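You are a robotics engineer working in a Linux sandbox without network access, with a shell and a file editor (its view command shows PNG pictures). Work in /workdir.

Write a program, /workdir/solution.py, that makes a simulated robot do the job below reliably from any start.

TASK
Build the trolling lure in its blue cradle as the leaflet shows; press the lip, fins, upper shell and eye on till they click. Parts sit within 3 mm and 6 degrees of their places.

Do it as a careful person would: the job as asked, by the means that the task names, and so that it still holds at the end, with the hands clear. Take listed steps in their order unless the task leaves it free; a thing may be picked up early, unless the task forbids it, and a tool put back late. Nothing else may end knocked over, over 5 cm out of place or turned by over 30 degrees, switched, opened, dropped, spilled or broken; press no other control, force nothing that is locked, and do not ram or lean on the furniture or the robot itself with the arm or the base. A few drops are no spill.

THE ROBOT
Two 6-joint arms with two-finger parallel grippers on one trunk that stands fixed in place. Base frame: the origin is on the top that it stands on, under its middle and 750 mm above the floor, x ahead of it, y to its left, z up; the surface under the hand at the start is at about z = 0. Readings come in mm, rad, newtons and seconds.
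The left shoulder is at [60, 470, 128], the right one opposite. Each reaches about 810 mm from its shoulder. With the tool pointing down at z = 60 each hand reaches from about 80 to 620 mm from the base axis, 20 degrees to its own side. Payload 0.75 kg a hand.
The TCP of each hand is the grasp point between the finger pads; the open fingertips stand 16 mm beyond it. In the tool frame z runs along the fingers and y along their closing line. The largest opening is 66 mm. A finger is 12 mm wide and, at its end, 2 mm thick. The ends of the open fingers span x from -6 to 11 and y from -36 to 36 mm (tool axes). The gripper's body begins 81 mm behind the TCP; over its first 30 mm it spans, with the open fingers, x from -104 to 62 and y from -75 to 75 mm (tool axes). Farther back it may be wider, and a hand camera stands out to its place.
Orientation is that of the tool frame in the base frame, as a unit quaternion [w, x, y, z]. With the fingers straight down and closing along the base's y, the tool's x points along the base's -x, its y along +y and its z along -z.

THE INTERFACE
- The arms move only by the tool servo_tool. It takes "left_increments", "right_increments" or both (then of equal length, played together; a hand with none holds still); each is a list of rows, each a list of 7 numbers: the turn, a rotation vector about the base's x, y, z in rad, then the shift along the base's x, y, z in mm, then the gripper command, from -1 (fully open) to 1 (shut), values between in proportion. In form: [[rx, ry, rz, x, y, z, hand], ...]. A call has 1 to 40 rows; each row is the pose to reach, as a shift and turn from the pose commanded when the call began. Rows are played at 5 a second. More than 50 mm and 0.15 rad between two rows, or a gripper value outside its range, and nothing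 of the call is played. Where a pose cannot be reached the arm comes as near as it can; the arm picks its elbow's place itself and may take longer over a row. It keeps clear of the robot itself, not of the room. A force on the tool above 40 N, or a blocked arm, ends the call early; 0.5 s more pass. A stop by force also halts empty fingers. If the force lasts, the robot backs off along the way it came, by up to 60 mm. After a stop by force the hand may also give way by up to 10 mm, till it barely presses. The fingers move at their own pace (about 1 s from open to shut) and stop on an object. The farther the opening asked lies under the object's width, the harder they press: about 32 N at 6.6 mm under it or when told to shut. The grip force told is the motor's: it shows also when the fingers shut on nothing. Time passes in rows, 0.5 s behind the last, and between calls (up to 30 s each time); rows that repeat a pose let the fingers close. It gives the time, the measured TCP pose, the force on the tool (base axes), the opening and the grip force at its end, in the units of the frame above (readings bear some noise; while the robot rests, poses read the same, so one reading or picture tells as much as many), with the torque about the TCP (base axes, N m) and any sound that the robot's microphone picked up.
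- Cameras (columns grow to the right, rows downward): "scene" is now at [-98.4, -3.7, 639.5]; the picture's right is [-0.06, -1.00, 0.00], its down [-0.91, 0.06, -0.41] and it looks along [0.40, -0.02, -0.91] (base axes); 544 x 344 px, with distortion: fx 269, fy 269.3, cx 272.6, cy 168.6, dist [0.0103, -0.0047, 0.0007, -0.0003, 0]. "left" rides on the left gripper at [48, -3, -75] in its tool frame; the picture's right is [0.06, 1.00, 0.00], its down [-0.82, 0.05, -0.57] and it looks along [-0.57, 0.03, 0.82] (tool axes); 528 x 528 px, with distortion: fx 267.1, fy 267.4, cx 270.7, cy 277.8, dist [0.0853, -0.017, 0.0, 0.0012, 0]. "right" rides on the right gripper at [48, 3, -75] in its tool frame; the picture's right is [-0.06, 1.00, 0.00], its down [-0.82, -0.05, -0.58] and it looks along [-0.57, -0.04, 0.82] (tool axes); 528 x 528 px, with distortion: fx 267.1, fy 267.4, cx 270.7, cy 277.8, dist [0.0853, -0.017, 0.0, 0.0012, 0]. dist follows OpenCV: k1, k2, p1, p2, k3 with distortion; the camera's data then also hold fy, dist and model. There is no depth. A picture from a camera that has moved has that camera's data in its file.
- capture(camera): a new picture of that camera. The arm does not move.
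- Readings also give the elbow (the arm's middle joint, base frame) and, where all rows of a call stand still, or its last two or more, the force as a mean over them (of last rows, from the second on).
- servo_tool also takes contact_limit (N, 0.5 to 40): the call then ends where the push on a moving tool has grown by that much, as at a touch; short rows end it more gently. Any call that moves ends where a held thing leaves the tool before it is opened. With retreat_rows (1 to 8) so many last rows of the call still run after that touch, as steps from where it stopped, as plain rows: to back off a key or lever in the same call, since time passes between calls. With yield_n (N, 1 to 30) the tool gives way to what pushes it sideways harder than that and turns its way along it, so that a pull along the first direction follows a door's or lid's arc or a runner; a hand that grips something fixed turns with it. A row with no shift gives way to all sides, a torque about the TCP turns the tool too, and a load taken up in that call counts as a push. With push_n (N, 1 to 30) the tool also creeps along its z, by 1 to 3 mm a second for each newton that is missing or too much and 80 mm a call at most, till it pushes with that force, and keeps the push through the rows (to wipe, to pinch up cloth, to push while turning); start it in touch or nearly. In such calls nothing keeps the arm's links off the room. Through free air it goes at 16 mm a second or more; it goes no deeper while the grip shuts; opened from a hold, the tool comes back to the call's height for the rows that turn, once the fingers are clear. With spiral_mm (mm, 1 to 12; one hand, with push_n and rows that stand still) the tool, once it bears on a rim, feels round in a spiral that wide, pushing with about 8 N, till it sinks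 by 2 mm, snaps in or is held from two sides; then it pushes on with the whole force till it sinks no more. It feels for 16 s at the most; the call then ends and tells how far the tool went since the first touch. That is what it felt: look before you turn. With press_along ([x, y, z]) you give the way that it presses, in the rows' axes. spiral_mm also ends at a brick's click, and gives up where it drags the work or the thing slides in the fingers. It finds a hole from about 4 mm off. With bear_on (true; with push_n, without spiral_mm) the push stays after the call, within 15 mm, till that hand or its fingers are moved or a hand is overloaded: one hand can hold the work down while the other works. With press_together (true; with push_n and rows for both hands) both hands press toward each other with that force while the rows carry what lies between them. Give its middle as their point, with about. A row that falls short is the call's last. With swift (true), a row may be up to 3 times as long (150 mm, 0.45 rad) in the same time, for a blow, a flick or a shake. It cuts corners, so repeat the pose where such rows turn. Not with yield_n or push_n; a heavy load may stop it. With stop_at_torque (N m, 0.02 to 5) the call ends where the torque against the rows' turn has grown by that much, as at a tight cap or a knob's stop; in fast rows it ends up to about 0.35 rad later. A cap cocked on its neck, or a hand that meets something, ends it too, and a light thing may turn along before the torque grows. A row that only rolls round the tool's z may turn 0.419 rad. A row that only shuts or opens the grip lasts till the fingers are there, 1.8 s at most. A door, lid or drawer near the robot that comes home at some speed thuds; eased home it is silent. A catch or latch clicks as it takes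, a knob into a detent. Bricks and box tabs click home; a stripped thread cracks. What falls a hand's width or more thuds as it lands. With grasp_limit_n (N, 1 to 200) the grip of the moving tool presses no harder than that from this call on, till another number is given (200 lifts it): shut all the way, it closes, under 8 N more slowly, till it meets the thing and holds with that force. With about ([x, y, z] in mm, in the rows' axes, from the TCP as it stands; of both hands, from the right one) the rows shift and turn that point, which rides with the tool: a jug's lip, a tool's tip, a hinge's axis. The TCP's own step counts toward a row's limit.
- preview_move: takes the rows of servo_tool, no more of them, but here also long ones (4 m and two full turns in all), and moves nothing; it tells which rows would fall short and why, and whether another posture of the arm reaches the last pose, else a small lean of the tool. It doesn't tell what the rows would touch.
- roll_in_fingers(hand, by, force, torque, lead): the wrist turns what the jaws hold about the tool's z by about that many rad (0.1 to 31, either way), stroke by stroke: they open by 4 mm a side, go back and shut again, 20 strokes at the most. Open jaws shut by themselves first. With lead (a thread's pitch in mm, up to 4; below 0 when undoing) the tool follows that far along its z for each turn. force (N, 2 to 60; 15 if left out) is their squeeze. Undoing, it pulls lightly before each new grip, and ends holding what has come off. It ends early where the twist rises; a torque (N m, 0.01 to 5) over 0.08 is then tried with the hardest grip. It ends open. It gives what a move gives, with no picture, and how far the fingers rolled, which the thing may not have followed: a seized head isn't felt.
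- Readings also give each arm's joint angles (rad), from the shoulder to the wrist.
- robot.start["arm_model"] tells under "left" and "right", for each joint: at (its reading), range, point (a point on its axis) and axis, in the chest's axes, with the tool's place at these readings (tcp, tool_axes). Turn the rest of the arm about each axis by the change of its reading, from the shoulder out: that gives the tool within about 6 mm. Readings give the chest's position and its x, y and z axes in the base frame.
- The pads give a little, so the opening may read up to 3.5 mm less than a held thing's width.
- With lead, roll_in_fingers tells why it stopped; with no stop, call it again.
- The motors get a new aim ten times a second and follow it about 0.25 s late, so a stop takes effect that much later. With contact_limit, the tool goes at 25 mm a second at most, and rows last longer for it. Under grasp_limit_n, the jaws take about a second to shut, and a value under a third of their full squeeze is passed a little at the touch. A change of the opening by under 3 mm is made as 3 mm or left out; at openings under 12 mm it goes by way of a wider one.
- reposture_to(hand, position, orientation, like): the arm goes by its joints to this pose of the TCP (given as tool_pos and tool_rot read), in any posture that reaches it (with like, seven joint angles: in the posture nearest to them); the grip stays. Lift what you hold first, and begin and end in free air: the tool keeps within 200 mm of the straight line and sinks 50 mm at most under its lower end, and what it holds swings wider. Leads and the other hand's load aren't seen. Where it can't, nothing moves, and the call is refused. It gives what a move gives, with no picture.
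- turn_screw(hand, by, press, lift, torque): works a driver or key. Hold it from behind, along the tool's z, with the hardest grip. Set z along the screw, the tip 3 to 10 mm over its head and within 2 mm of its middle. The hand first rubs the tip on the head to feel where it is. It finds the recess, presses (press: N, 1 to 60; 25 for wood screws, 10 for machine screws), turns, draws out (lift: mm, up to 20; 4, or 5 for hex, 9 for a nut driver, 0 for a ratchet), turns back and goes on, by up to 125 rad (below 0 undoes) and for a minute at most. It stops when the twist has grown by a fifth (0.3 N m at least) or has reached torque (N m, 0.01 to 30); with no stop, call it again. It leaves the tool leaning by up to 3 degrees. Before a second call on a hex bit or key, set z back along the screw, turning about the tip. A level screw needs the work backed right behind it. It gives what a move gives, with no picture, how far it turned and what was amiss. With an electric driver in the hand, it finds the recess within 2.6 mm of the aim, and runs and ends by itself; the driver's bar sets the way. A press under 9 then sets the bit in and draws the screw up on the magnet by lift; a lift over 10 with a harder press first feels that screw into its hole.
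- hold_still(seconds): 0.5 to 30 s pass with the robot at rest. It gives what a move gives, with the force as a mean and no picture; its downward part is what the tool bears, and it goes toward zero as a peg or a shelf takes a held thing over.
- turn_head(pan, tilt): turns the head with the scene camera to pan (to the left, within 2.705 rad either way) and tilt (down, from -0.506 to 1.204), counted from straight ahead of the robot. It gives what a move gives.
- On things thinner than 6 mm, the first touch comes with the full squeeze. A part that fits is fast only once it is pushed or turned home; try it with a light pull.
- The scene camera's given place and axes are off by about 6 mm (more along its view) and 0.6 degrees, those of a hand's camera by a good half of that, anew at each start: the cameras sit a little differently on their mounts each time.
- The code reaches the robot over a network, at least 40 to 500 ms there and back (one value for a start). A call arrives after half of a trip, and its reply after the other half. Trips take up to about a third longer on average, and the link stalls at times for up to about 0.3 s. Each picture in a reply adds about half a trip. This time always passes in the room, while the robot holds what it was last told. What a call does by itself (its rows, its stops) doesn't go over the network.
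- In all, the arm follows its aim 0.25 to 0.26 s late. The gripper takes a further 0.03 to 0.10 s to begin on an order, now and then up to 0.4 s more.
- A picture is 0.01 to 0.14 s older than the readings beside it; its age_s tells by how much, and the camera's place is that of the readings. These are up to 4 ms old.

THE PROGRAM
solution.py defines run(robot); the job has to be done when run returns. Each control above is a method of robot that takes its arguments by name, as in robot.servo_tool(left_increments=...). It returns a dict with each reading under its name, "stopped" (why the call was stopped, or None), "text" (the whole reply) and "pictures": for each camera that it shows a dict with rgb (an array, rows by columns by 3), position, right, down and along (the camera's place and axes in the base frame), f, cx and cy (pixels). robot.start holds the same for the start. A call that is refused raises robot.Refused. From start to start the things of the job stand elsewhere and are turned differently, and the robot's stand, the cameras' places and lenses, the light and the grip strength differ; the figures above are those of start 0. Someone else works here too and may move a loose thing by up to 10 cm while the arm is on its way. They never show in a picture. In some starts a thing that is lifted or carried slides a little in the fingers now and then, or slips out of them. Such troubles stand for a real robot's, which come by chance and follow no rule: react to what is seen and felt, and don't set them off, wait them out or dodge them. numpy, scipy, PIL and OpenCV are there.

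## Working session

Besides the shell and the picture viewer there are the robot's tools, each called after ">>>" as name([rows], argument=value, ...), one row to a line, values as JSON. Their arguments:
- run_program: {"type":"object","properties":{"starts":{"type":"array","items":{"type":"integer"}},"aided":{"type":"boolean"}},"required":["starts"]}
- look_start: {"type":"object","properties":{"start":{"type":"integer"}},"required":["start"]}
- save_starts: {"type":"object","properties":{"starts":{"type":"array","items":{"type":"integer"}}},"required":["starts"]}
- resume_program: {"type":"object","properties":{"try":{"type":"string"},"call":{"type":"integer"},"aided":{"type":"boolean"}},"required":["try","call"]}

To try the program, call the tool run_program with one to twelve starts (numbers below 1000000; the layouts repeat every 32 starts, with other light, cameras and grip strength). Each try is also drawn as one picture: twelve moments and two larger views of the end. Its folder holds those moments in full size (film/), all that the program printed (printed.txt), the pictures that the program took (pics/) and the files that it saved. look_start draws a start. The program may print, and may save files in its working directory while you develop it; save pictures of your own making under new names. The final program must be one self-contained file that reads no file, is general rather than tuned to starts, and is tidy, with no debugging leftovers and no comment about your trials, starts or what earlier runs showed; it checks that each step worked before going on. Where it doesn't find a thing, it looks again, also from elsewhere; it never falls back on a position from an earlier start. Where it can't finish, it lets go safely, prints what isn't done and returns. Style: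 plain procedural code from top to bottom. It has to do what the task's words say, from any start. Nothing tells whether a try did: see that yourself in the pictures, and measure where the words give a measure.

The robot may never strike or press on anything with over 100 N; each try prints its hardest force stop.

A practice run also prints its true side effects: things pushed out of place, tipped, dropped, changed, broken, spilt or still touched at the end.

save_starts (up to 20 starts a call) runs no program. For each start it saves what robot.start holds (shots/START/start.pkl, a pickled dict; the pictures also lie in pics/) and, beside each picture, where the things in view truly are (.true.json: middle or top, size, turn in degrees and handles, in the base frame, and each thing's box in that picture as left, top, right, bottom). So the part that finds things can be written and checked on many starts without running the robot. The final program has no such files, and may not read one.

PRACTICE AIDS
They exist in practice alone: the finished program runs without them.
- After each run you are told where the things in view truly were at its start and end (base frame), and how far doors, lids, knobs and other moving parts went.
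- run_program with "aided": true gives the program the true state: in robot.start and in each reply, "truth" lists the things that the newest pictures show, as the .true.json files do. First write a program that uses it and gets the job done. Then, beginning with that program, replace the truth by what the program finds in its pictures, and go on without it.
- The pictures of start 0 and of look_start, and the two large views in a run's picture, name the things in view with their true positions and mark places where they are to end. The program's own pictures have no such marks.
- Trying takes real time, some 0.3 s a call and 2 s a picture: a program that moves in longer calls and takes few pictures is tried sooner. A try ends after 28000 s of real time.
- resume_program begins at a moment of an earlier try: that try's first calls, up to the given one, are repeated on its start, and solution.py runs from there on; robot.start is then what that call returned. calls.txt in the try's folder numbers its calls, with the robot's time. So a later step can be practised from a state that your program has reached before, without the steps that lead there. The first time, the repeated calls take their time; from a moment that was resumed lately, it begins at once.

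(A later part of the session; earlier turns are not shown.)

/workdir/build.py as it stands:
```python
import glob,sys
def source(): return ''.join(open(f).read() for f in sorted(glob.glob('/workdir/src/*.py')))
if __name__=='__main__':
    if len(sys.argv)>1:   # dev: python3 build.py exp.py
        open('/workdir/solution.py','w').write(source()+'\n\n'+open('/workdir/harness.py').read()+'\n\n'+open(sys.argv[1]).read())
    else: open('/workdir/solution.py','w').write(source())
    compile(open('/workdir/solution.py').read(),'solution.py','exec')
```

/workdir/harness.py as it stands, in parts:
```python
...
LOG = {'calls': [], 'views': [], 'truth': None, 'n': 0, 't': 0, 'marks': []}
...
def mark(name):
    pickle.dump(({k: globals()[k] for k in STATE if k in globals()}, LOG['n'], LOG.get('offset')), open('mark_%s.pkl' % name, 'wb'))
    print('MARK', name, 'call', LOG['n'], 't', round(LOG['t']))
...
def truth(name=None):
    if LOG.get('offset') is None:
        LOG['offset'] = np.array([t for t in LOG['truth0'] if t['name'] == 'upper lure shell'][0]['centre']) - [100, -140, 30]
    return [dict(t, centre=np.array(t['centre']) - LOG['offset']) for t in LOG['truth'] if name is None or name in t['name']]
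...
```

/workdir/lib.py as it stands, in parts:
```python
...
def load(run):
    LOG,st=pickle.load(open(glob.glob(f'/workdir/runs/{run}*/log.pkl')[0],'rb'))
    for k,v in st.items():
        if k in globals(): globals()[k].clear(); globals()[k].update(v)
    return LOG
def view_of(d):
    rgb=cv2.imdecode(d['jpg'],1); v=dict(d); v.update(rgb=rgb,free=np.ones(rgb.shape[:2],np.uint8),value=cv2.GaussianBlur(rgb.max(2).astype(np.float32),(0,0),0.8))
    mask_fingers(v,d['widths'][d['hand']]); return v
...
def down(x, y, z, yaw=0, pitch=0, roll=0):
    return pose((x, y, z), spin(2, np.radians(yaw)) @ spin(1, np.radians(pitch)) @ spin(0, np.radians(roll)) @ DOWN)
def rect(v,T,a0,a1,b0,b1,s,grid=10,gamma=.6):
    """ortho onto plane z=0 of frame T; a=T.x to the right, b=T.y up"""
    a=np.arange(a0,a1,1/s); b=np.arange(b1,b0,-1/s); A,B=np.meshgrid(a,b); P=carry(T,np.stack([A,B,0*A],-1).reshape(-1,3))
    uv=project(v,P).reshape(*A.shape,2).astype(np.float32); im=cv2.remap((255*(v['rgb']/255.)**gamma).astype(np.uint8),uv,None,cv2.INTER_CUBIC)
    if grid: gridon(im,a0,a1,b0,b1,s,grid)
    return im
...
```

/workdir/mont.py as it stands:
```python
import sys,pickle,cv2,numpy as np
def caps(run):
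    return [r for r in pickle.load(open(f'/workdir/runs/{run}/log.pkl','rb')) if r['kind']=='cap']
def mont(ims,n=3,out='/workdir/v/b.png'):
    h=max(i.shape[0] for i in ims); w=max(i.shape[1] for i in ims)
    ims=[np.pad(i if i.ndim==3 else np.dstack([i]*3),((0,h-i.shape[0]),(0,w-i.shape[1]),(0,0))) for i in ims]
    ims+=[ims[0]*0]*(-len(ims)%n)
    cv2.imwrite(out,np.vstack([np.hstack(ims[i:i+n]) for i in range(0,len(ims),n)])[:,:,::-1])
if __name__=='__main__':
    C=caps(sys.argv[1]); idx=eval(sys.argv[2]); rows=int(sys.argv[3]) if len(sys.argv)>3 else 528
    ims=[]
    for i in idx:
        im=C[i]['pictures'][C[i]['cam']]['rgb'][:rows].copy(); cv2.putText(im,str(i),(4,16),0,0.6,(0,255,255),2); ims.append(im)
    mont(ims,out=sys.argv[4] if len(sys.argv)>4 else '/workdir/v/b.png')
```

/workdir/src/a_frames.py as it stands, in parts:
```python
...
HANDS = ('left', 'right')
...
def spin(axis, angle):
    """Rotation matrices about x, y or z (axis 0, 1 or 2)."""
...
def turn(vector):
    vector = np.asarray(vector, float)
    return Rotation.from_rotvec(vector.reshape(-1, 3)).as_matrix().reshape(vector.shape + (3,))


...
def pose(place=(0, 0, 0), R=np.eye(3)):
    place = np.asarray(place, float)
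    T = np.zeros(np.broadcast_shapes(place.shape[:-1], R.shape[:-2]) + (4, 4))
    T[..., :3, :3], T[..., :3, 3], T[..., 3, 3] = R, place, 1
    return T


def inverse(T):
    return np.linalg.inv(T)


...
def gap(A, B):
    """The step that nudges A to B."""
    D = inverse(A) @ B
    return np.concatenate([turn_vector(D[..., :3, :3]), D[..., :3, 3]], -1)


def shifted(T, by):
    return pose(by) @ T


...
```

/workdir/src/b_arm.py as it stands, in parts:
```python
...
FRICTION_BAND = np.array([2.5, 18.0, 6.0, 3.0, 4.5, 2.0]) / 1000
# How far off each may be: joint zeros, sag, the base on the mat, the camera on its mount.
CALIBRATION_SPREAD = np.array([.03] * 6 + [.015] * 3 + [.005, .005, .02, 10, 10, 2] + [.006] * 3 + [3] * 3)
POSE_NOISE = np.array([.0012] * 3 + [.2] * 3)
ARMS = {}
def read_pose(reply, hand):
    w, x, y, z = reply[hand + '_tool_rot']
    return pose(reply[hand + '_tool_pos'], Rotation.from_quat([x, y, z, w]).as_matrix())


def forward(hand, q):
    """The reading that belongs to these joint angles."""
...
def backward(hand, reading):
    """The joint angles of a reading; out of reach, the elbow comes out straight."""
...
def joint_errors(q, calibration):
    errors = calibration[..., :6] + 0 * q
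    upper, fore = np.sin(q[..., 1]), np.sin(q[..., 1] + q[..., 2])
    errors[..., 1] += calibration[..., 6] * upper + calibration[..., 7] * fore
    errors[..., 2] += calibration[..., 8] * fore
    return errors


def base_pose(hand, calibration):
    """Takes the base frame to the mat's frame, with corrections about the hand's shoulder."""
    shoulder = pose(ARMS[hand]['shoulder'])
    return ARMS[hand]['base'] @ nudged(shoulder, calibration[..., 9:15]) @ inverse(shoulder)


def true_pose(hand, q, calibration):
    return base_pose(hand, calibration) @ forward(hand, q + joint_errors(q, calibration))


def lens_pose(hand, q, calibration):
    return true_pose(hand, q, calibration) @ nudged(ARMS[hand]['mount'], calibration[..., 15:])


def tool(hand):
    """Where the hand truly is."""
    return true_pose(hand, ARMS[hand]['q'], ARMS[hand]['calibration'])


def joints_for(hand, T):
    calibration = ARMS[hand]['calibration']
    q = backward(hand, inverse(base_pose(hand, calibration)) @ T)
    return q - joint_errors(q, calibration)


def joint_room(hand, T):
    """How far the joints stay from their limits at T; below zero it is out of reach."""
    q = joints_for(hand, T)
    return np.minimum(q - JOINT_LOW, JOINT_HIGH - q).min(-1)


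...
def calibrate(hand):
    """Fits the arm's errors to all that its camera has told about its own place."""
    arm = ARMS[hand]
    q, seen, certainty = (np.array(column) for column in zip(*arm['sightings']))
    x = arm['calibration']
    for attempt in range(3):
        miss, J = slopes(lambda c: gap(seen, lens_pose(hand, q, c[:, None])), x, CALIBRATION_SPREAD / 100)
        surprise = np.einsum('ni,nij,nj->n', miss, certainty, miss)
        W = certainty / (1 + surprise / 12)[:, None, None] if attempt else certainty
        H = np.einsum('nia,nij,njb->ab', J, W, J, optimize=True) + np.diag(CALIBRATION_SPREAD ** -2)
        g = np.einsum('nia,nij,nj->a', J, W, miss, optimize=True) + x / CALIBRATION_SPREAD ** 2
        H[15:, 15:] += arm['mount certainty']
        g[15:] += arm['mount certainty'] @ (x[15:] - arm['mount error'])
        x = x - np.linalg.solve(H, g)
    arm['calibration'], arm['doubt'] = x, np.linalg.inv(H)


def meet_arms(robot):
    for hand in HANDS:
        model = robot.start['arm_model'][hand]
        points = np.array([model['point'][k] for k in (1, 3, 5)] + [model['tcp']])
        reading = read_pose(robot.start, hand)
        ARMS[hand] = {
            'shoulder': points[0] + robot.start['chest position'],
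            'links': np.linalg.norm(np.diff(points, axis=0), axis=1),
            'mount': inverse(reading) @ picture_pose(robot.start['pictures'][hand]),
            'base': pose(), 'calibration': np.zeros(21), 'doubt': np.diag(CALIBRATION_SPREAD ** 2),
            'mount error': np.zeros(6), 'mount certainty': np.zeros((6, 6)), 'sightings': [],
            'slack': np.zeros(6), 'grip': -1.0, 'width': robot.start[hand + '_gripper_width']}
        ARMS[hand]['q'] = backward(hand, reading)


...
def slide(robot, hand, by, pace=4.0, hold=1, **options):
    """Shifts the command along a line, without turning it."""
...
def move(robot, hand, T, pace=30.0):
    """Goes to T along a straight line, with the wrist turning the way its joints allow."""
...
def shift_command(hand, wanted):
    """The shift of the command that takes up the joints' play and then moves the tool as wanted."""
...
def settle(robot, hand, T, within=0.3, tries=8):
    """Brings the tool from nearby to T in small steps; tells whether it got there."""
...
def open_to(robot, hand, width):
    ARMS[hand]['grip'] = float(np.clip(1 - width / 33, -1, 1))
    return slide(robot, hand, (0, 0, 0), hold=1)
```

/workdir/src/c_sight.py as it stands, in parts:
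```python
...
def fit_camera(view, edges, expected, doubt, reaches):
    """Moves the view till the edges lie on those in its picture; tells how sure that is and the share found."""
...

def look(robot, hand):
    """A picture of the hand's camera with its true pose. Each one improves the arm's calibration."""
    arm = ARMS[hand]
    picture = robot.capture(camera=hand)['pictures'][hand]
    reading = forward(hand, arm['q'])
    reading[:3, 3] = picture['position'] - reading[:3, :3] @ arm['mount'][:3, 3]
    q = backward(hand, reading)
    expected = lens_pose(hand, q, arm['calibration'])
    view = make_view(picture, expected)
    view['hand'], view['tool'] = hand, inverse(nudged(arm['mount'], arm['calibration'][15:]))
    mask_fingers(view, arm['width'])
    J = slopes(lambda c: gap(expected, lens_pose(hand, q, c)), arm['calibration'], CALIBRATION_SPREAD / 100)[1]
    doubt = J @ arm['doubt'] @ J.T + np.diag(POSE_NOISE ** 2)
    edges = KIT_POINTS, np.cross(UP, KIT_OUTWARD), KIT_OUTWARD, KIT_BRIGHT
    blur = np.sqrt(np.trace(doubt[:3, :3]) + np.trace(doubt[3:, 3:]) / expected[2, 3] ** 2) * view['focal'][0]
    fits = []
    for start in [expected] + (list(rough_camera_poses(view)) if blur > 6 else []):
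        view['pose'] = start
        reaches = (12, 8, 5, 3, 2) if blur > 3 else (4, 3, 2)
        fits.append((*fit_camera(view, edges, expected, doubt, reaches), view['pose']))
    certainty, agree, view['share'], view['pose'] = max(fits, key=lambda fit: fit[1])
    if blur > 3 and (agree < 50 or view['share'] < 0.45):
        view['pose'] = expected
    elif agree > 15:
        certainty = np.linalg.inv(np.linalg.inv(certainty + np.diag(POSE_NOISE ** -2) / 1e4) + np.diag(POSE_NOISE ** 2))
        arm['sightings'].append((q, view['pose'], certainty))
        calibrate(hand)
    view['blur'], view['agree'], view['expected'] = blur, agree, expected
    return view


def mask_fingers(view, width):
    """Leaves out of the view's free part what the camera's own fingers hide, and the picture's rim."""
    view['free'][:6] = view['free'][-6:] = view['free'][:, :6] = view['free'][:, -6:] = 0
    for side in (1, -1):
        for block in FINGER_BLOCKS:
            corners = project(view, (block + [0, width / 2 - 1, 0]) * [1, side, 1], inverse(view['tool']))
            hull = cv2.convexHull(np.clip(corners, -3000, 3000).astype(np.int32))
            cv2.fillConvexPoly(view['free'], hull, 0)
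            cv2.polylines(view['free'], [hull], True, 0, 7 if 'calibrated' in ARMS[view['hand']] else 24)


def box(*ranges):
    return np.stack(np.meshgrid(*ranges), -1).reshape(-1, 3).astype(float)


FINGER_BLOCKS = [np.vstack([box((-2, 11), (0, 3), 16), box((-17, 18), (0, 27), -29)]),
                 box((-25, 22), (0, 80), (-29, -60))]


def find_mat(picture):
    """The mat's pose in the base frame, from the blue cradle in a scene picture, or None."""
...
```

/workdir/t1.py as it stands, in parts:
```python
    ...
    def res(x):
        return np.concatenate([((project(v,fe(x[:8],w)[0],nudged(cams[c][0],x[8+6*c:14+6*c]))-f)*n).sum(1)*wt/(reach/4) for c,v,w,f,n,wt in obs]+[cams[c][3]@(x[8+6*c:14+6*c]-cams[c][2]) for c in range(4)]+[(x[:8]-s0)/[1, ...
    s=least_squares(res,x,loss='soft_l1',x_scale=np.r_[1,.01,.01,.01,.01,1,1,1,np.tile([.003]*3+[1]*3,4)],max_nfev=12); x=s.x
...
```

View /workdir/v/b.png

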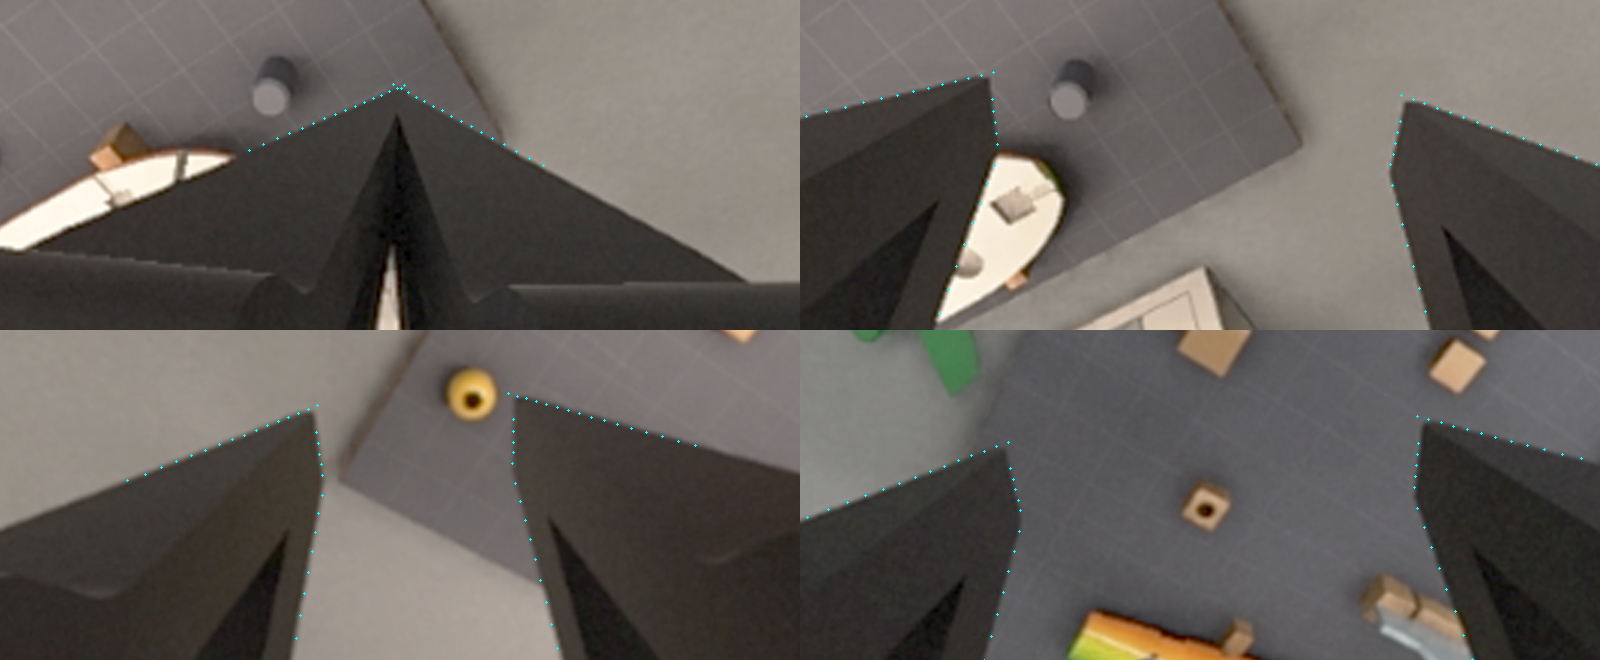

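```bash
cd /workdir && sed -i 's/A\[.doubt.\]\[15:,15:\])/A["doubt"][15:,15:]+np.diag([0,0,0,9,.3,.3]))/' t1.py && sed -i 's/\[1,.02,.3,.03,.05,.5,2,2\]/[.3,.02,.3,.02,.05,.5,2,2]/' t1.py && python3 t1.py
```

```text
[-0.709, 0.207, 0.432, 0.349, 0.098, -0.017, -1.047, 9.686] [0.19 0.36 0.65]
[[ 0.02 -2.3   3.4  -1.48  0.32  0.72]
 [ 0.04 -2.44  3.79 -0.65 -0.31  0.33]
 [ 0.1  -0.27  0.06  1.87 -0.58  0.24]
 [-0.04 -1.2   2.    0.14 -0.65  0.97]]
[0.0, 24.8, 50.0, 0.0, 24.8, 50.0, 0.0, 25.0, 49.9, 0.0, 25.0, 49.9]
```

```bash
cd /workdir && cat > t2.py <<'E'
from lib import *
for run in sys.argv[1:]:
  L=load(run); s=int(run.split('start')[1]); st=pickle.load(open(f'shots/{s%32}/start.pkl','rb'))
  for h in HANDS:
    C=read_pose(st,h); q0=backward(h,C); rows=[]
    for n,name,k,r in L['calls']:
        if name!='servo_tool': continue
        q=backward(h,read_pose(r,h))
        if h+'_increments' in k:
            row=np.array(k[h+'_increments'][2]); C=pose(C[:3,3]+row[3:6],turn(row[:3])@C[:3,:3]); rows.append((q,q-q0,backward(h,C)-q))
        q0=q
    q,dq,e=map(np.array,zip(*rows)); out=''
    for j in range(6):
        i=np.abs(dq[:,j])>0.03; sg=np.sign(dq[i,j]); ld=(np.sin(q[i,1])+np.sin(q[i,1]+q[i,2]))-1 if j==1 else np.sin(q[i,1]+q[i,2])-.9
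        A=np.c_[sg,1+0*sg,ld,sg*ld][:,:4 if j in(1,2) else 2]; c=np.linalg.lstsq(A,e[i,j]*1e3,rcond=None)[0]; out+=' | %s %.1f'%(c.round(0),(A@c-e[i,j]*1e3).std())
    print(run,h[0],out)
E
python3 t2.py 012_start4 012_start12
```

```text
012_start4 l  | [ 2. -5.] 8.1 | [  8.  16.  54. -63.] 6.5 | [ 11.  -3.  51. 105.] 9.2 | [-14.  -2.] 21.8 | [ 10. -12.] 9.9 | [-12.  14.] 37.7
012_start4 r  | [2. 5.] 9.0 | [ 21.  -1. -74.  63.] 8.0 | [10. -0. 49. 67.] 7.4 | [ -5. -12.] 13.9 | [  5. -21.] 12.2 | [-5.  9.] 14.6
012_start12 l  | [ 3. -4.] 7.1 | [ 16.   4. -17.  -1.] 6.9 | [  5.   1.  42. 112.] 11.0 | [-8.  0.] 13.2 | [ 5. -8.] 14.8 | [-5.  8.] 25.0
012_start12 r  | [2. 6.] 6.1 | [ 13.  -2. -38.  40.] 9.0 | [  9.  -0. 121.  25.] 7.8 | [ 0. -4.] 8.4 | [  4. -24.] 14.8 | [-0.  5.] 10.4
```

```bash
cd /workdir && cat > t2.py <<'E'
from lib import *
for run in sys.argv[1:]:
  L=load(run); s=int(run.split('start')[1]); st=pickle.load(open(f'shots/{s%32}/start.pkl','rb'))
  for h in HANDS:
    C=read_pose(st,h); q0=backward(h,C); rows=[]
    for n,name,k,r in L['calls']:
        if name!='servo_tool': continue
        q=backward(h,read_pose(r,h))
        if h+'_increments' in k:
            row=np.array(k[h+'_increments'][2]); C=forward(h,q0); C=pose(C[:3,3]+row[3:6],turn(row[:3])@C[:3,:3]); rows.append((q,q-q0,backward(h,C)-q))
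            if s==4 and h=='left': print(n,q.round(2),((q-q0)*1e3).round().astype(int),(rows[-1][2]*1e3).round().astype(int),np.linalg.norm(row[:3]).round(2),r['text'][:0])
        q0=q
print([r['text'] for n,name,k,r in L['calls']][4][:900])
E
python3 t2.py 012_start4
```

```text
1 [-0.58 -0.16  1.84 -0.01  1.45  0.04] [ 323 -637  962  -15 -344  936] [-10  -7  21  15 -24 -13] 0.61 
3 [-1.09  0.08  1.79  0.01  1.29 -1.09] [ -515   242   -56    28  -164 -1132] [  2  12 -16 -17  -5   8] 0.61 
5 [-1.2   0.27  1.63 -0.01  1.27  0.05] [-115  190 -153  -19  -23 1143] [-6  0 -1 13 -3 -6] 1.26 
7 [-1.14  0.02  1.96  0.03  1.19 -2.15] [   69  -249   325    40   -73 -2205] [ 14 -39  34 -10 -28   8] 2.27 
9 [-1.01  0.36  1.63  0.01  1.2   1.28] [ 124  336 -329  -29   10 3435] [  3  -6  15  -2 -51  15] 2.97 
11 [-1.28  0.13  2.04  0.66  0.95 -1.62] [ -268  -233   415   651  -258 -2904] [ -6 -40  35  12 -29 -28] 2.31 
13 [-1.02  0.2   1.89 -0.29  1.27 -0.87] [ 264   72 -153 -949  327  756] [ 4 28  3 -1  3 22] 0.9 
15 [-0.97  0.1   2.04 -0.39  0.7  -0.66] [  46  -96  150  -94 -578  207] [ -6 -25  -3  11 -15 -15] 0.59 
17 [-1.09  0.29  1.8   0.18  1.4  -1.12] [-124  183 -242  566  706 -455] [ 1 29 -8 -3  0 -9] 0.82 
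19 [-1.28  0.38  1.69 -0.12  0.59  0.23] [-191   99 -111 -299 -807 1349] [-10  -6  -1  19 -14 -15] 1.6 
21 [-1.27  0.61  1.32  0.03  1.25 -1.23] [   16   228  -371   154   660 -1467] [ 18 -12  22 -25 -20  12] 1.48 
23 [-0.59 -0.1   1.81  0.01  1.46  0.04] [ 681 -716  496  -28  200 1280] [ -7 -39  34  13 -11   2] 0.6 
24 [-0.59 -0.11  1.82  0.01  1.46  0.05] [ 0 -8  2  1  2  4] [ 0  8 -2 -1 -2 -4] 0.0 
25 [-0.59 -0.11  1.82  0.01  1.46  0.05] [ 0 -1  1  0 -1  0] [ 0  1 -1  0  1  0] 0.0 
27 [-0.59 -0.11  1.82  0.    1.45  0.05] [ 2 -2  4 -2 -2  5] [-2  2 -4  2  2 -5] 0.0 
28 [-0.59 -0.11  1.82  0.    1.45  0.05] [ 0 -1  2  0 -1 -3] [ 0  1 -2  0  1  3] 0.0 
30 [-0.58 -0.12  1.82  0.01  1.45  0.05] [ 0 -1  2  2  0  0] [ 0  1 -2 -2  0  0] 0.0 
31 [-0.58 -0.12  1.82  0.01  1.45  0.05] [0 0 0 0 0 0] [0 0 0 0 0 0] 0.0 
63 [-0.59 -0.12  1.82  0.01  1.46  0.05] [0 0 0 0 0 0] [0 0 0 0 0 0] 0.0 
67 [-1.09  0.24  1.91 -0.87  0.47  1.21] [-500  358   93 -880 -983 1163] [-11   3 -16  32 -13 -33] 1.22 
69 [-1.09  0.24  1.91 -0.87  0.47  1.21] [-1  1 -2  3  0 -3] [ 1 -1  2 -3  0  3] 0.0 
72 [-1.09  0.23  1.88 -0.86  0.48  2.  ] [ -3  -4 -26   4   4 787] [ -1 -31   0  19  -9 -20] 0.81 
74 [-1.09  0.23  1.88 -0.86  0.47  1.99] [ 0  0 -1  3  1 -3] [ 0  0  1 -3 -1  3] 0.0 
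77 [-1.08  0.23  1.88 -0.86  0.5   2.78] [ 14  -1  -2   0  20 785] [-14 -11  16  23 -41 -26] 0.78 
79 [-1.08  0.23  1.88 -0.86  0.49  2.78] [ 0  0 -1  2  1 -2] [ 0  0  1 -2 -1  2] 0.0 
82 [-1.08  0.22  1.85 -0.82  0.54 -1.5 ] [    2    -4   -25    51    41 -4283] [-19  -6  46 -44 -88  34] 2.05 
83 [-1.09  0.22  1.88 -0.82  0.47 -2.77] [  -15     0    31    -1   -67 -1270] [  6   5  13 -81  -1  79] 1.27 
85 [-1.09  0.22  1.88 -0.82  0.47 -2.77] [-1  0  0  4 -1 -4] [ 1  0  0 -4  1  4] 0.0 
88 [-1.09  0.22  1.89 -0.85  0.48 -0.38] [  -1    1    2  -29    9 2382] [ -5  -2  18 -31 -39  29] 2.36 
90 [-1.09  0.22  1.89 -0.84  0.48 -0.39] [-1  0 -1  6  0 -7] [ 1  0  1 -6  0  7] 0.0 
t: 12.7
left_tool_pos: [187.6, 133.8, 124.7]
left_tool_rot: [-0.014, 0.586, 0.81, 0.006]
left_ft_force: [-1.2, 4.2, 0.0]
left_wrist_torque: [0.02, -0.05, -0.02]
left_gripper_width: 66.1
left_grasp_force: 0.0
left_joint angles: [1.204, 0.077, 0.0, 1.827, 0.005, 1.269, -0.051]
left_elbow: [89.9, 393.0, 423.0]
right_tool_pos: [269.0, -332.4, 194.2]
right_tool_rot: [0.0, -0.3, 0.954, 0.007]
right_ft_force: [2.2, 1.8, 0.6]
right_wrist_torque: [-0.03, 0.04, -0.01]
right_gripper_width: 66.1
right_grasp_force: 0.2
right_joint angles: [0.571, -0.353, 0.0, 2.046, 0.016, 1.449, -0.042]
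right_elbow: [19.9, -496.1, 430.0]
left joints allow a turn about the tool's z of: [2.967, -2.967]
chest position: [-0.2, 0.0, 128.2]
chest axes: [[1.0, 0.0, 0.0], [0.0, 1.0, 0.0], [0.0, 0.0, 1.0]]
head pan, tilt: [0.035, 1.143]
```

```bash
cd /workdir && python3 - <<'E'
from lib import *
for s in range(16):
    T={}
    for c in ('scene','left','right'):
        t=json.load(open(f'shots/{s}/pics/000_{c}.true.json')); t=t['things'] if isinstance(t,dict) else t
        if c=='scene': o=np.array([k for k in t if k['name']=='upper lure shell'][0]['centre'])-[100,-140,30]
        for k in t: T[k['name']]=k
    print(s,o[:2],' '.join('%s%s y%d t%d;'%(n[:4],(np.array(T[n]['centre'])-o).astype(int),T[n]['yaw'],T[n]['tilt']) for n in ('diving lip','tail fin','back fin','belly fin','lure eye') if n in T).replace('  ',' '))
E
python3 - <<'E'
import re
p='/workdir/src/b_arm.py'; s=open(p).read()
s=s.replace("""# How far off each may be: joint zeros, sag, the base on the mat, the camera on its mount.
CALIBRATION_SPREAD = np.array([.03] * 6 + [.015] * 3 + [.005, .005, .02, 10, 10, 2] + [.006] * 3 + [3] * 3)
""","""# The tool's own frame has the axes of the reading and its origin between the fingers' ends.
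FINGER_ENDS = np.array([4.2, 0.0, 16.0])
# How far off each may be: joint zeros, sag, the base on the mat, the camera on its mount, the fingers.
CALIBRATION_SPREAD = np.array([.03] * 6 + [.015] * 3 + [.005, .005, .02, 10, 10, 2] + [.006] * 3 + [3] * 3
                              + [.7, 2, .7])
""")
s=s.replace("""    return base_pose(hand, calibration) @ forward(hand, q + joint_errors(q, calibration))
""","""    return (base_pose(hand, calibration) @ forward(hand, q + joint_errors(q, calibration))
            @ pose(FINGER_ENDS + calibration[..., 21:]))
""")
s=s.replace("calibration[..., 15:])","calibration[..., 15:21])")
s=s.replace("backward(hand, inverse(base_pose(hand, calibration)) @ T)","backward(hand, inverse(base_pose(hand, calibration)) @ T @ pose(-FINGER_ENDS - calibration[21:]))")
s=s.replace("H[15:, 15:]","H[15:21, 15:21]").replace("g[15:] +=","g[15:21] +=").replace("(x[15:] -","(x[15:21] -").replace("np.zeros(21)","np.zeros(24)")
s=s.replace("'mount': inverse(reading) @","'mount': inverse(reading @ pose(FINGER_ENDS)) @")
open(p,'w').write(s)
p='/workdir/src/c_sight.py'; s=open(p).read()
s=s.replace("reading[:3, :3] @ arm['mount'][:3, 3]","reading[:3, :3] @ (arm['mount'][:3, 3] + FINGER_ENDS)").replace("arm['calibration'][15:]","arm['calibration'][15:21]")
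s=s.replace("""FINGER_BLOCKS = [np.vstack([box((-2, 11), (0, 3), 16), box((-17, 18), (0, 27), -29)]),
                 box((-25, 22), (0, 80), (-29, -60))]
""","""FINGER_BLOCKS = [np.vstack([box((-5.3, 5.5), (0, 1), 0), box((-24, 16.5), (5, 24), -53)]),
                 box((-28, 20), (6, 85), (-53, -80))]


def finger_edges(width):
    \"\"\"The fingers' outline as their own camera sees it.\"\"\"
    rows = []
    for side in (1, -1):
        rows += [[5.5 + .207 * back, side * (width / 2 - .7 + .432 * back), -back, .207, side * .432, -1, 1, side, 0]
                 for back in np.arange(3, 32, 2)]
        if width > 8:
            rows += [[-5.25 - .349 * back, side * (width / 2 + .098 * back), -back, -.349, 0, -1, 0, -side, 0]
                     for back in np.arange(2, 36, 3)]
            rows += [[x, side * width / 2, 0, 1, 0, 0, 0, -side, 0] for x in np.arange(-4, 4, 1.5)]
    rows = np.array(rows)
    return rows[:, :3], rows[:, 3:6], rows[:, 6:], -np.ones(len(rows))


def measure_fingers(view, hand):
    \"\"\"Learns from a picture of the empty fingers where their camera sits; tells the share of them found.\"\"\"
    arm = ARMS[hand]
    expected = inverse(view['tool'])
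    doubt = arm['doubt'][15:21, 15:21] + np.diag(POSE_NOISE ** 2)
    view = dict(view, pose=expected, free=np.ones_like(view['free']))
    certainty, _, share = fit_camera(view, finger_edges(arm['width']), expected, doubt, (10, 6, 4, 3, 2))
    if share > 0.5:
        certainty = loosened(certainty)
        total = arm['mount certainty'] + certainty
        arm['mount error'] += np.linalg.solve(total, certainty @ (gap(arm['mount'], view['pose']) - arm['mount error']))
        arm['mount certainty'] = total
        calibrate(hand)
    return share
""")
s=s.replace("""        certainty = np.linalg.inv(np.linalg.inv(certainty + np.diag(POSE_NOISE ** -2) / 1e4) + np.diag(POSE_NOISE ** 2))
        arm['sightings'].append((q, view['pose'], certainty))""","""        arm['sightings'].append((q, view['pose'], loosened(certainty)))""")
s=s.replace("""def look(robot""","""def loosened(certainty):
    \"\"\"The certainty of a camera's pose, allowing for what no model of the arm holds.\"\"\"
    noise = np.diag(POSE_NOISE ** 2)
    return np.linalg.inv(np.linalg.inv(certainty + np.linalg.inv(noise) / 1e4) + noise)


def look(robot""")
s=s.replace("7 if 'calibrated' in ARMS[view['hand']] else 24","8 if ARMS[view['hand']]['mount certainty'].any() else 30").replace("width / 2 - 1, 0]","width / 2, 0]")
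open(p,'w').write(s)
E
cat >> harness.py <<'E'
def rep(h,T,tag=''):
    d=gap(T,tool(h)); return '%s e=%s r=%.1f'%(tag,(tool(h)[:3,3]-T[:3,3]).round(1),np.degrees(np.linalg.norm(d[:3])))
def dpark(robot,h):
    sg=1 if h=='left' else -1
    move(robot,h,ARMS[h]['base']@down(270,sg*330,175,-sg*35))
def dcal(robot,hands=HANDS):
    meet_arms(robot)
    M=find_mat(robot.start['pictures']['scene'])
    for h in HANDS: ARMS[h]['base']=inverse(M)
    for h in HANDS: dpark(robot,h)
    for h in hands:
        sg=1 if h=='left' else -1
        for i,(x,y,z,yaw,p,r) in enumerate([(-10,190,135,0,0,0),(-30,130,115,-70,0,0),(-40,220,95,60,0,0),(40,150,85,-130,0,0),(-60,200,80,0,20,0),(-40,10,90,-80,-30,0)]):
            T=down(x,sg*y-(20 if sg<0 else 0),z,sg*yaw,p,sg*r)
            if joint_room(h,T)<0: continue
            move(robot,h,T); v=look(robot,h)
        dpark(robot,h); sh=[measure_fingers(look(robot,h),h)]
        open_to(robot,h,20); slide(robot,h,(0,0,0),hold=2); sh.append(measure_fingers(look(robot,h),h)); open_to(robot,h,66)
        print(h,np.round(sh,2),(ARMS[h]['calibration']*([1e3]*12+[1]*3+[1e3]*3+[1]*6)).round(1)[15:],np.sqrt(np.diag(ARMS[h]['doubt']))[18:])
    mark('cal')
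E
```

```text
0 [218. -50.] divi[ -13 -170  26] y158 t4; tail[-144 -224  12] y28 t0; back[ 21 -231  22] y-172 t0; bell[-166 -79  4] y143 t171;
1 [218.  50.] divi[ -10 -157  26] y103 t4; tail[-105 -257  24] y-90 t0; back[ -16 -235  19] y-104 t16; bell[-122 -195  14] y48 t9;
2 [218.   0.] divi[ 28 -133  31] y-130 t0; tail[-165 -229  9] y-10 t8; back[ -23 -262  24] y-173 t0; bell[ -48 -158  14] y-79 t9; lure[ 45 -290  17] y-125 t0;
3 [318.   0.] divi[ 28 -133  31] y-130 t0; tail[ -97 -272  24] y144 t0; back[ -6 -307  14] y81 t10; bell[-154 -141  9] y-128 t31;
4 [218.   0.] divi[ 28 -133  31] y-130 t0; tail[ -81 -259  14] y-82 t7; back[ 19 -316  9] y-174 t32; bell[-152 -97  9] y-144 t30; lure[ 90 -289  17] y-43 t0;
5 [218.  50.] divi[ 28 -133  31] y-130 t0; tail[-152 -196  10] y52 t14; back[ -27 -331  7] y-63 t12; bell[ -46 -224  14] y115 t9;
6 [218. -50.] divi[  9 -177  26] y-15 t4; tail[ -66 -202  24] y-75 t25; back[ -13 -330  4] y170 t10; bell[-142 -188  14] y151 t9; lure[ -5 -253  17] y45 t0;
7 [368.  50.] divi[ -20 -210  26] y107 t4; tail[-160 -72  9] y-9 t9; back[ 99 -298  14] y40 t10; bell[-115 -260  23] y104 t34;
8 [ 318. -100.] divi[ 14 -120  29] y-94 t2; tail[-105 -257  24] y-90 t0; back[ -13 -299  14] y62 t10; bell[ -98 -180  14] y44 t9;
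9 [218.  50.] divi[  5 -170  26] y72 t4; tail[-121 -273  19] y79 t29; back[ -10 -361  4] y-53 t10; bell[ -81 -176  14] y51 t9;
10 [218.   0.] divi[ -6 -227  26] y-165 t4; tail[-136 -248  16] y64 t12; back[ 41 -312  11] y58 t23; bell[-112 -180  14] y43 t9;
11 [ 368. -100.] divi[ 10 -150  26] y-151 t4; tail[-152 -175  9] y78 t24; back[ -23 -352  4] y-75 t10; bell[ -37 -211  14] y-42 t9; lure[ 17 -271  17] y50 t0;
12 [318. -50.] divi[ 28 -133  31] y-130 t0; tail[-105 -257  24] y-90 t0; back[ 23 -341  4] y50 t10; bell[-161 -95  8] y-95 t28;
13 [268.   0.] divi[ 10 -87 12] y9 t90; tail[-105 -257  24] y-90 t0; back[ -30 -261  24] y-90 t0; bell[ -93 -176  14] y-66 t9; lure[ -1 -349  7] y-123 t0;
14 [218.   0.] divi[ 29 -142  26] y141 t4; tail[ -57 -263  19] y178 t19; back[ -26 -358  4] y-16 t10; bell[-155 -172  9] y-139 t31; lure[ 52 -333  7] y124 t0;
15 [218.  50.] divi[ 28 -133  31] y-130 t0; tail[ -66 -216  21] y100 t14; back[ -2 -348  4] y-69 t10; bell[-170 -129  4] y163 t9;
```

```bash
cd /workdir && cat >> harness.py <<'E'
def vpose(P,yaw,pitch=0,d=118,roll=0,ang=10):
    return down(*P,yaw,pitch,roll)@pose((-44+d*np.sin(np.radians(ang)),0,91-d*np.cos(np.radians(ang))))
E
cat > exp.py <<'E'
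def experiment(robot):
    dcal(robot,('right',)); h='right'
    robot.capture(camera='scene')
    things={t['name']:t for t in truth()}
    for name,P in [(n,things[n]['centre']) for n in ('diving lip','tail fin','back fin','belly fin','lure eye') if n in things]+[('swivel',(22,-36,23)),('head',(100,-65,35)),('tailend',(100,-210,30))]:
        LOG['tag']=name
        for yaw,pitch in ((60,0),(0,-35),(110,-35)) if name not in('head','tailend') else ((0,0),(90,-35)):
            T=vpose(P,yaw,pitch,125 if pitch==0 else 150)
            if joint_room(h,T)<0: print('skip',name,yaw); continue
            move(robot,h,shifted(tool(h),(0,0,max(0,85-tool(h)[2,3])))); move(robot,h,shifted(T,(0,0,10))); slide(robot,h,shift_command(h,T[:3,3]-tool(h)[:3,3])); look(robot,h)
    for P,yaw in (((-72,-90,75),0),((-72,-20,75),90),((20,-200,70),40),((-120,-220,70),0),((100,-140,75),0)):
        T=down(*P,yaw); move(robot,h,shifted(T,(0,0,15))); out=[rep(h,shifted(T,(0,0,15)))]; n=LOG['n']
        ok=settle(robot,h,shifted(T,(0,0,10))); out+=[rep(h,shifted(T,(0,0,10)),'%d'%(LOG['n']-n))]
        for dz in (6,3,0):
            slide(robot,h,shift_command(h,T[:3,3]+[0,0,dz]-tool(h)[:3,3]),hold=0); out+=[rep(h,shifted(T,(0,0,dz)))]
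        slide(robot,h,(0,0,0),hold=8); out+=[rep(h,T,'wait')]
        print(*out)
E
python3 build.py exp.py
```

```text
(no output)
```

>>> run_program(starts=[13,12], aided=true)

```text
start 13: the program ran to its end; ended at 359 s after 173 calls; force stops 0; side effects: none; picture: runs/013_start13/film.png
truly, at the start (base frame, mm): lower lure shell middle [368.0, 129.0, 24.0], turned -90.0 degrees; lead ballast weight middle [314.0, 237.0, 21.0], turned -151.0 degrees; lead ballast weight middle [270.0, 250.0, 21.0], turned 74.0 degrees; brass ballast weight middle [272.0, 307.0, 20.0], turned -163.0 degrees; brass ballast weight middle [210.0, 319.0, 10.0], turned 164.0 degrees; rattle ball middle [275.0, 131.0, 16.0], turned -91.0 degrees; rattle ball middle [259.0, 44.0, 16.0], turned -151.0 degrees; hook swivel middle [290.0, 88.0, 23.0], turned -90.0 degrees; hook swivel middle [290.0, 26.0, 23.0], turned -90.0 degrees; hook swivel middle [290.0, -36.0, 23.0], turned -90.0 degrees; diving lip middle [278.0, -87.0, 12.0], turned 9.0 degrees; tail fin middle [163.0, -257.0, 24.0], turned -90.0 degrees; back fin middle [238.0, -261.0, 24.0], turned -90.0 degrees; belly fin middle [175.0, -176.0, 14.0], turned -66.0 degrees; upper lure shell middle [368.0, -140.0, 30.0], turned -90.0 degrees; lure eye middle [267.0, -349.0, 7.0], turned -123.0 degrees
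truly, at the end (base frame, mm): lower lure shell middle [368.0, 129.0, 24.0], turned -90.0 degrees; lead ballast weight middle [314.0, 237.0, 21.0], turned -151.0 degrees; lead ballast weight middle [270.0, 250.0, 21.0], turned 74.0 degrees; brass ballast weight middle [272.0, 307.0, 20.0], turned -163.0 degrees; brass ballast weight middle [210.0, 319.0, 10.0], turned 164.0 degrees; rattle ball middle [275.0, 131.0, 16.0], turned -91.0 degrees; rattle ball middle [259.0, 44.0, 16.0], turned -151.0 degrees; hook swivel middle [290.0, 88.0, 23.0], turned -90.0 degrees; hook swivel middle [290.0, 26.0, 23.0], turned -90.0 degrees; hook swivel middle [290.0, -36.0, 23.0], turned -90.0 degrees; diving lip middle [278.0, -87.0, 12.0], turned 9.0 degrees; tail fin middle [163.0, -257.0, 24.0], turned -90.0 degrees; back fin middle [238.0, -261.0, 24.0], turned -90.0 degrees; belly fin middle [175.0, -176.0, 14.0], turned -66.0 degrees; upper lure shell middle [368.0, -140.0, 30.0], turned -90.0 degrees; lure eye middle [267.0, -349.0, 7.0], turned -123.0 degrees
right [0.96 0.76] [-6.6 -0.2  4.9  0.6 -0.7  0.8 -0.7  0.7 -0.1] [0.2  0.17 0.19 0.2  0.21 0.46]
MARK cal call 20 t 50
 e=[ 1.5 -3.3 -3. ] r=2.4 9 e=[-0.2  0.1  0.1] r=0.4  e=[0.2 0.4 0.6] r=0.3  e=[-0.4 -0.8 -0.5] r=0.4  e=[-0.2 -0.7 -1.1] r=0.9 wait e=[ 0.1 -1.3 -1.8] r=0.8
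 e=[-2.5 -2.1 -3.8] r=2.6 8 e=[ 0.1 -0.2  0. ] r=0.4  e=[0.1 0.1 0.4] r=0.3  e=[-0.5  0.1  0.6] r=0.4  e=[-0.1  0.4  0.3] r=0.7 wait e=[ 0.1 -0.4 -0.4] r=0.7
 e=[-1.2  2.5  7.7] r=0.9 7 e=[0.2 0.1 0.3] r=1.9  e=[-0.1 -0.1  0. ] r=2.4  e=[-0.2 -0.1  0.9] r=2.7  e=[-0.3 -0.4 -0.1] r=2.7 wait e=[-0.7 -0.6 -1.6] r=2.5
 e=[ 0.2 -0.1  3.3] r=1.1 8 e=[0.9 1.3 1. ] r=0.9  e=[1.2 3.  1.8] r=1.1  e=[-0.1 -0.   0.4] r=1.0  e=[-0.3 -0.6 -1. ] r=1.1 wait e=[-0.5 -1.2 -1.6] r=1.0
 e=[-3.4 -0.4 -9.6] r=0.9 7 e=[ 0.1 -0.2 -0.1] r=1.4  e=[-0.2  0.2  1.4] r=1.0  e=[0.4 0.8 0.7] r=0.6  e=[-0.6 -0.6 -1.7] r=0.6 wait e=[-1.3 -1.3 -2.8] r=0.8
calls 173 pics 30 sim t 358 real 262 cpu 2

start 12: the program ran to its end; ended at 285 s after 158 calls; force stops 0; side effects: none; picture: runs/013_start12/film.png
truly, at the start (base frame, mm): lower lure shell middle [418.0, 79.0, 24.0], turned -90.0 degrees; lead ballast weight middle [322.0, 280.0, 11.0], turned 21.0 degrees; lead ballast weight middle [338.0, 235.0, 21.0], turned -151.0 degrees; brass ballast weight middle [384.0, 211.0, 20.0], turned -16.0 degrees; brass ballast weight middle [294.0, 195.0, 20.0], turned 8.0 degrees; rattle ball middle [234.0, 138.0, 16.0], turned -5.0 degrees; rattle ball middle [368.0, 167.0, 16.0], turned 78.0 degrees; rattle ball middle [370.0, -32.0, 16.0], turned 28.0 degrees; hook swivel middle [340.0, 38.0, 23.0], turned -90.0 degrees; hook swivel middle [340.0, -24.0, 23.0], turned -90.0 degrees; hook swivel middle [340.0, -86.0, 23.0], turned -90.0 degrees; diving lip middle [346.0, -183.0, 31.0], turned -130.0 degrees; tail fin middle [213.0, -307.0, 24.0], turned -90.0 degrees; back fin middle [341.0, -391.0, 4.0], turned 50.0 degrees; belly fin middle [157.0, -145.0, 8.0], turned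 -95.0 degrees; upper lure shell middle [418.0, -190.0, 30.0], turned -90.0 degrees
truly, at the end (base frame, mm): lower lure shell middle [418.0, 79.0, 24.0], turned -90.0 degrees; lead ballast weight middle [322.0, 280.0, 11.0], turned 21.0 degrees; lead ballast weight middle [338.0, 235.0, 21.0], turned -151.0 degrees; brass ballast weight middle [384.0, 211.0, 20.0], turned -16.0 degrees; brass ballast weight middle [294.0, 195.0, 20.0], turned 8.0 degrees; rattle ball middle [234.0, 138.0, 16.0], turned -5.0 degrees; rattle ball middle [368.0, 167.0, 16.0], turned 78.0 degrees; rattle ball middle [370.0, -32.0, 16.0], turned 28.0 degrees; hook swivel middle [340.0, 38.0, 23.0], turned -90.0 degrees; hook swivel middle [340.0, -24.0, 23.0], turned -90.0 degrees; hook swivel middle [340.0, -86.0, 23.0], turned -90.0 degrees; diving lip middle [346.0, -183.0, 31.0], turned -130.0 degrees; tail fin middle [213.0, -307.0, 24.0], turned -90.0 degrees; back fin middle [341.0, -391.0, 4.0], turned 50.0 degrees; belly fin middle [157.0, -145.0, 8.0], turned -95.0 degrees; upper lure shell middle [418.0, -190.0, 30.0], turned -90.0 degrees
right [0.92 0.67] [-5.6  6.4  5.6 -0.6 -1.2  0.5  0.2  0.1 -0.5] [0.21 0.17 0.2  0.2  0.21 0.44]
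MARK cal call 20 t 44
 e=[ 1.2 -1.5  9.9] r=1.5 9 e=[ 0.  -0.6 -0.4] r=2.0  e=[0.6 0.7 1.2] r=1.3  e=[0.3 0.2 0.1] r=1.0  e=[-0.4  0.4 -0.7] r=0.9 wait e=[-0.6  0.  -1.7] r=0.9
 e=[-1.8 -2.  -8.7] r=1.9 9 e=[ 0.1  0.2 -0.1] r=1.0  e=[-0.7 -1.6 -1.8] r=1.0  e=[-1.  -0.8 -1. ] r=0.6  e=[-0.9 -0.8 -1.7] r=0.4 wait e=[-1.  -1.3 -2.2] r=0.4
 e=[0.5 0.3 1.7] r=0.5 6 e=[-0.1  0.2  0.3] r=0.9  e=[ 0.9  0.8 -0.2] r=1.5  e=[-0.   0.2 -0.6] r=1.5  e=[ 0.6  0.5 -0.7] r=1.5 wait e=[-0.  -0.  -1.5] r=1.4
 e=[1.1 0.2 4.9] r=1.1 8 e=[-0.2  0.5  0.3] r=1.0  e=[0.1 1.1 0.4] r=1.5  e=[ 0.2 -0.3 -0.3] r=1.6  e=[-0.2 -0.2 -0.8] r=1.6 wait e=[-0.4 -0.5 -1.1] r=1.5
 e=[-2.  -1.9 -7.8] r=0.9 4 e=[-0.1  0.2  0.5] r=1.2  e=[1.2 1.  2. ] r=0.7  e=[-0.1  0.  -0.1] r=0.7  e=[ 0.4 -0.1 -0.2] r=0.4 wait e=[-0.3 -0.3 -0.8] r=0.5
calls 158 pics 27 sim t 285 real 216 cpu 2
```

```bash
cd /workdir && python3 - <<'E'
from lib import *
L=load('013_start13'); V=[view_of(d) for d in L['views'] if d['tag']]
top=lambda n:[v for v in V if v['tag']==n]
ims=[rect(top('diving lip')[0],pose((10,-87,14)),-35,35,-35,35,7,5,.7),
 rect(top('tail fin')[0],pose((-105,-257,25.5)),-35,35,-35,35,7,5,.7),
 rect(top('back fin')[0],pose((-30,-261,25.5)),-35,35,-35,35,7,5,.7),
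 rect(top('belly fin')[0],pose((-93,-176,15.5)),-35,35,-35,35,7,5,.7),
 rect(top('swivel')[0],pose((22,-36,23)),-35,35,-35,35,7,5,.7),
 rect(top('head')[0],pose((100,-65,35)),-35,35,-35,35,7,5,.7)]
mont(ims,3)
ims=[]
for n,P in (('diving lip',(10,-87,14)),('tail fin',(-105,-257,25.5)),('back fin',(-30,-261,25.5)),('belly fin',(-93,-176,15.5)),('lure eye',(-1,-349,7)),('swivel',(22,-36,23))):
    for v in top(n)[1:]:
        r=20 if n in('lure eye',) else 32
        ims.append(rect(v,pose(P,v['pose'][:3,:3]@spin(2,0)@np.diag([-1,1,-1])),-r,r,-r,r,160/r,0,.7))
mont(ims,6,'/workdir/v/c.png')
E
```

```text
(no output)
```

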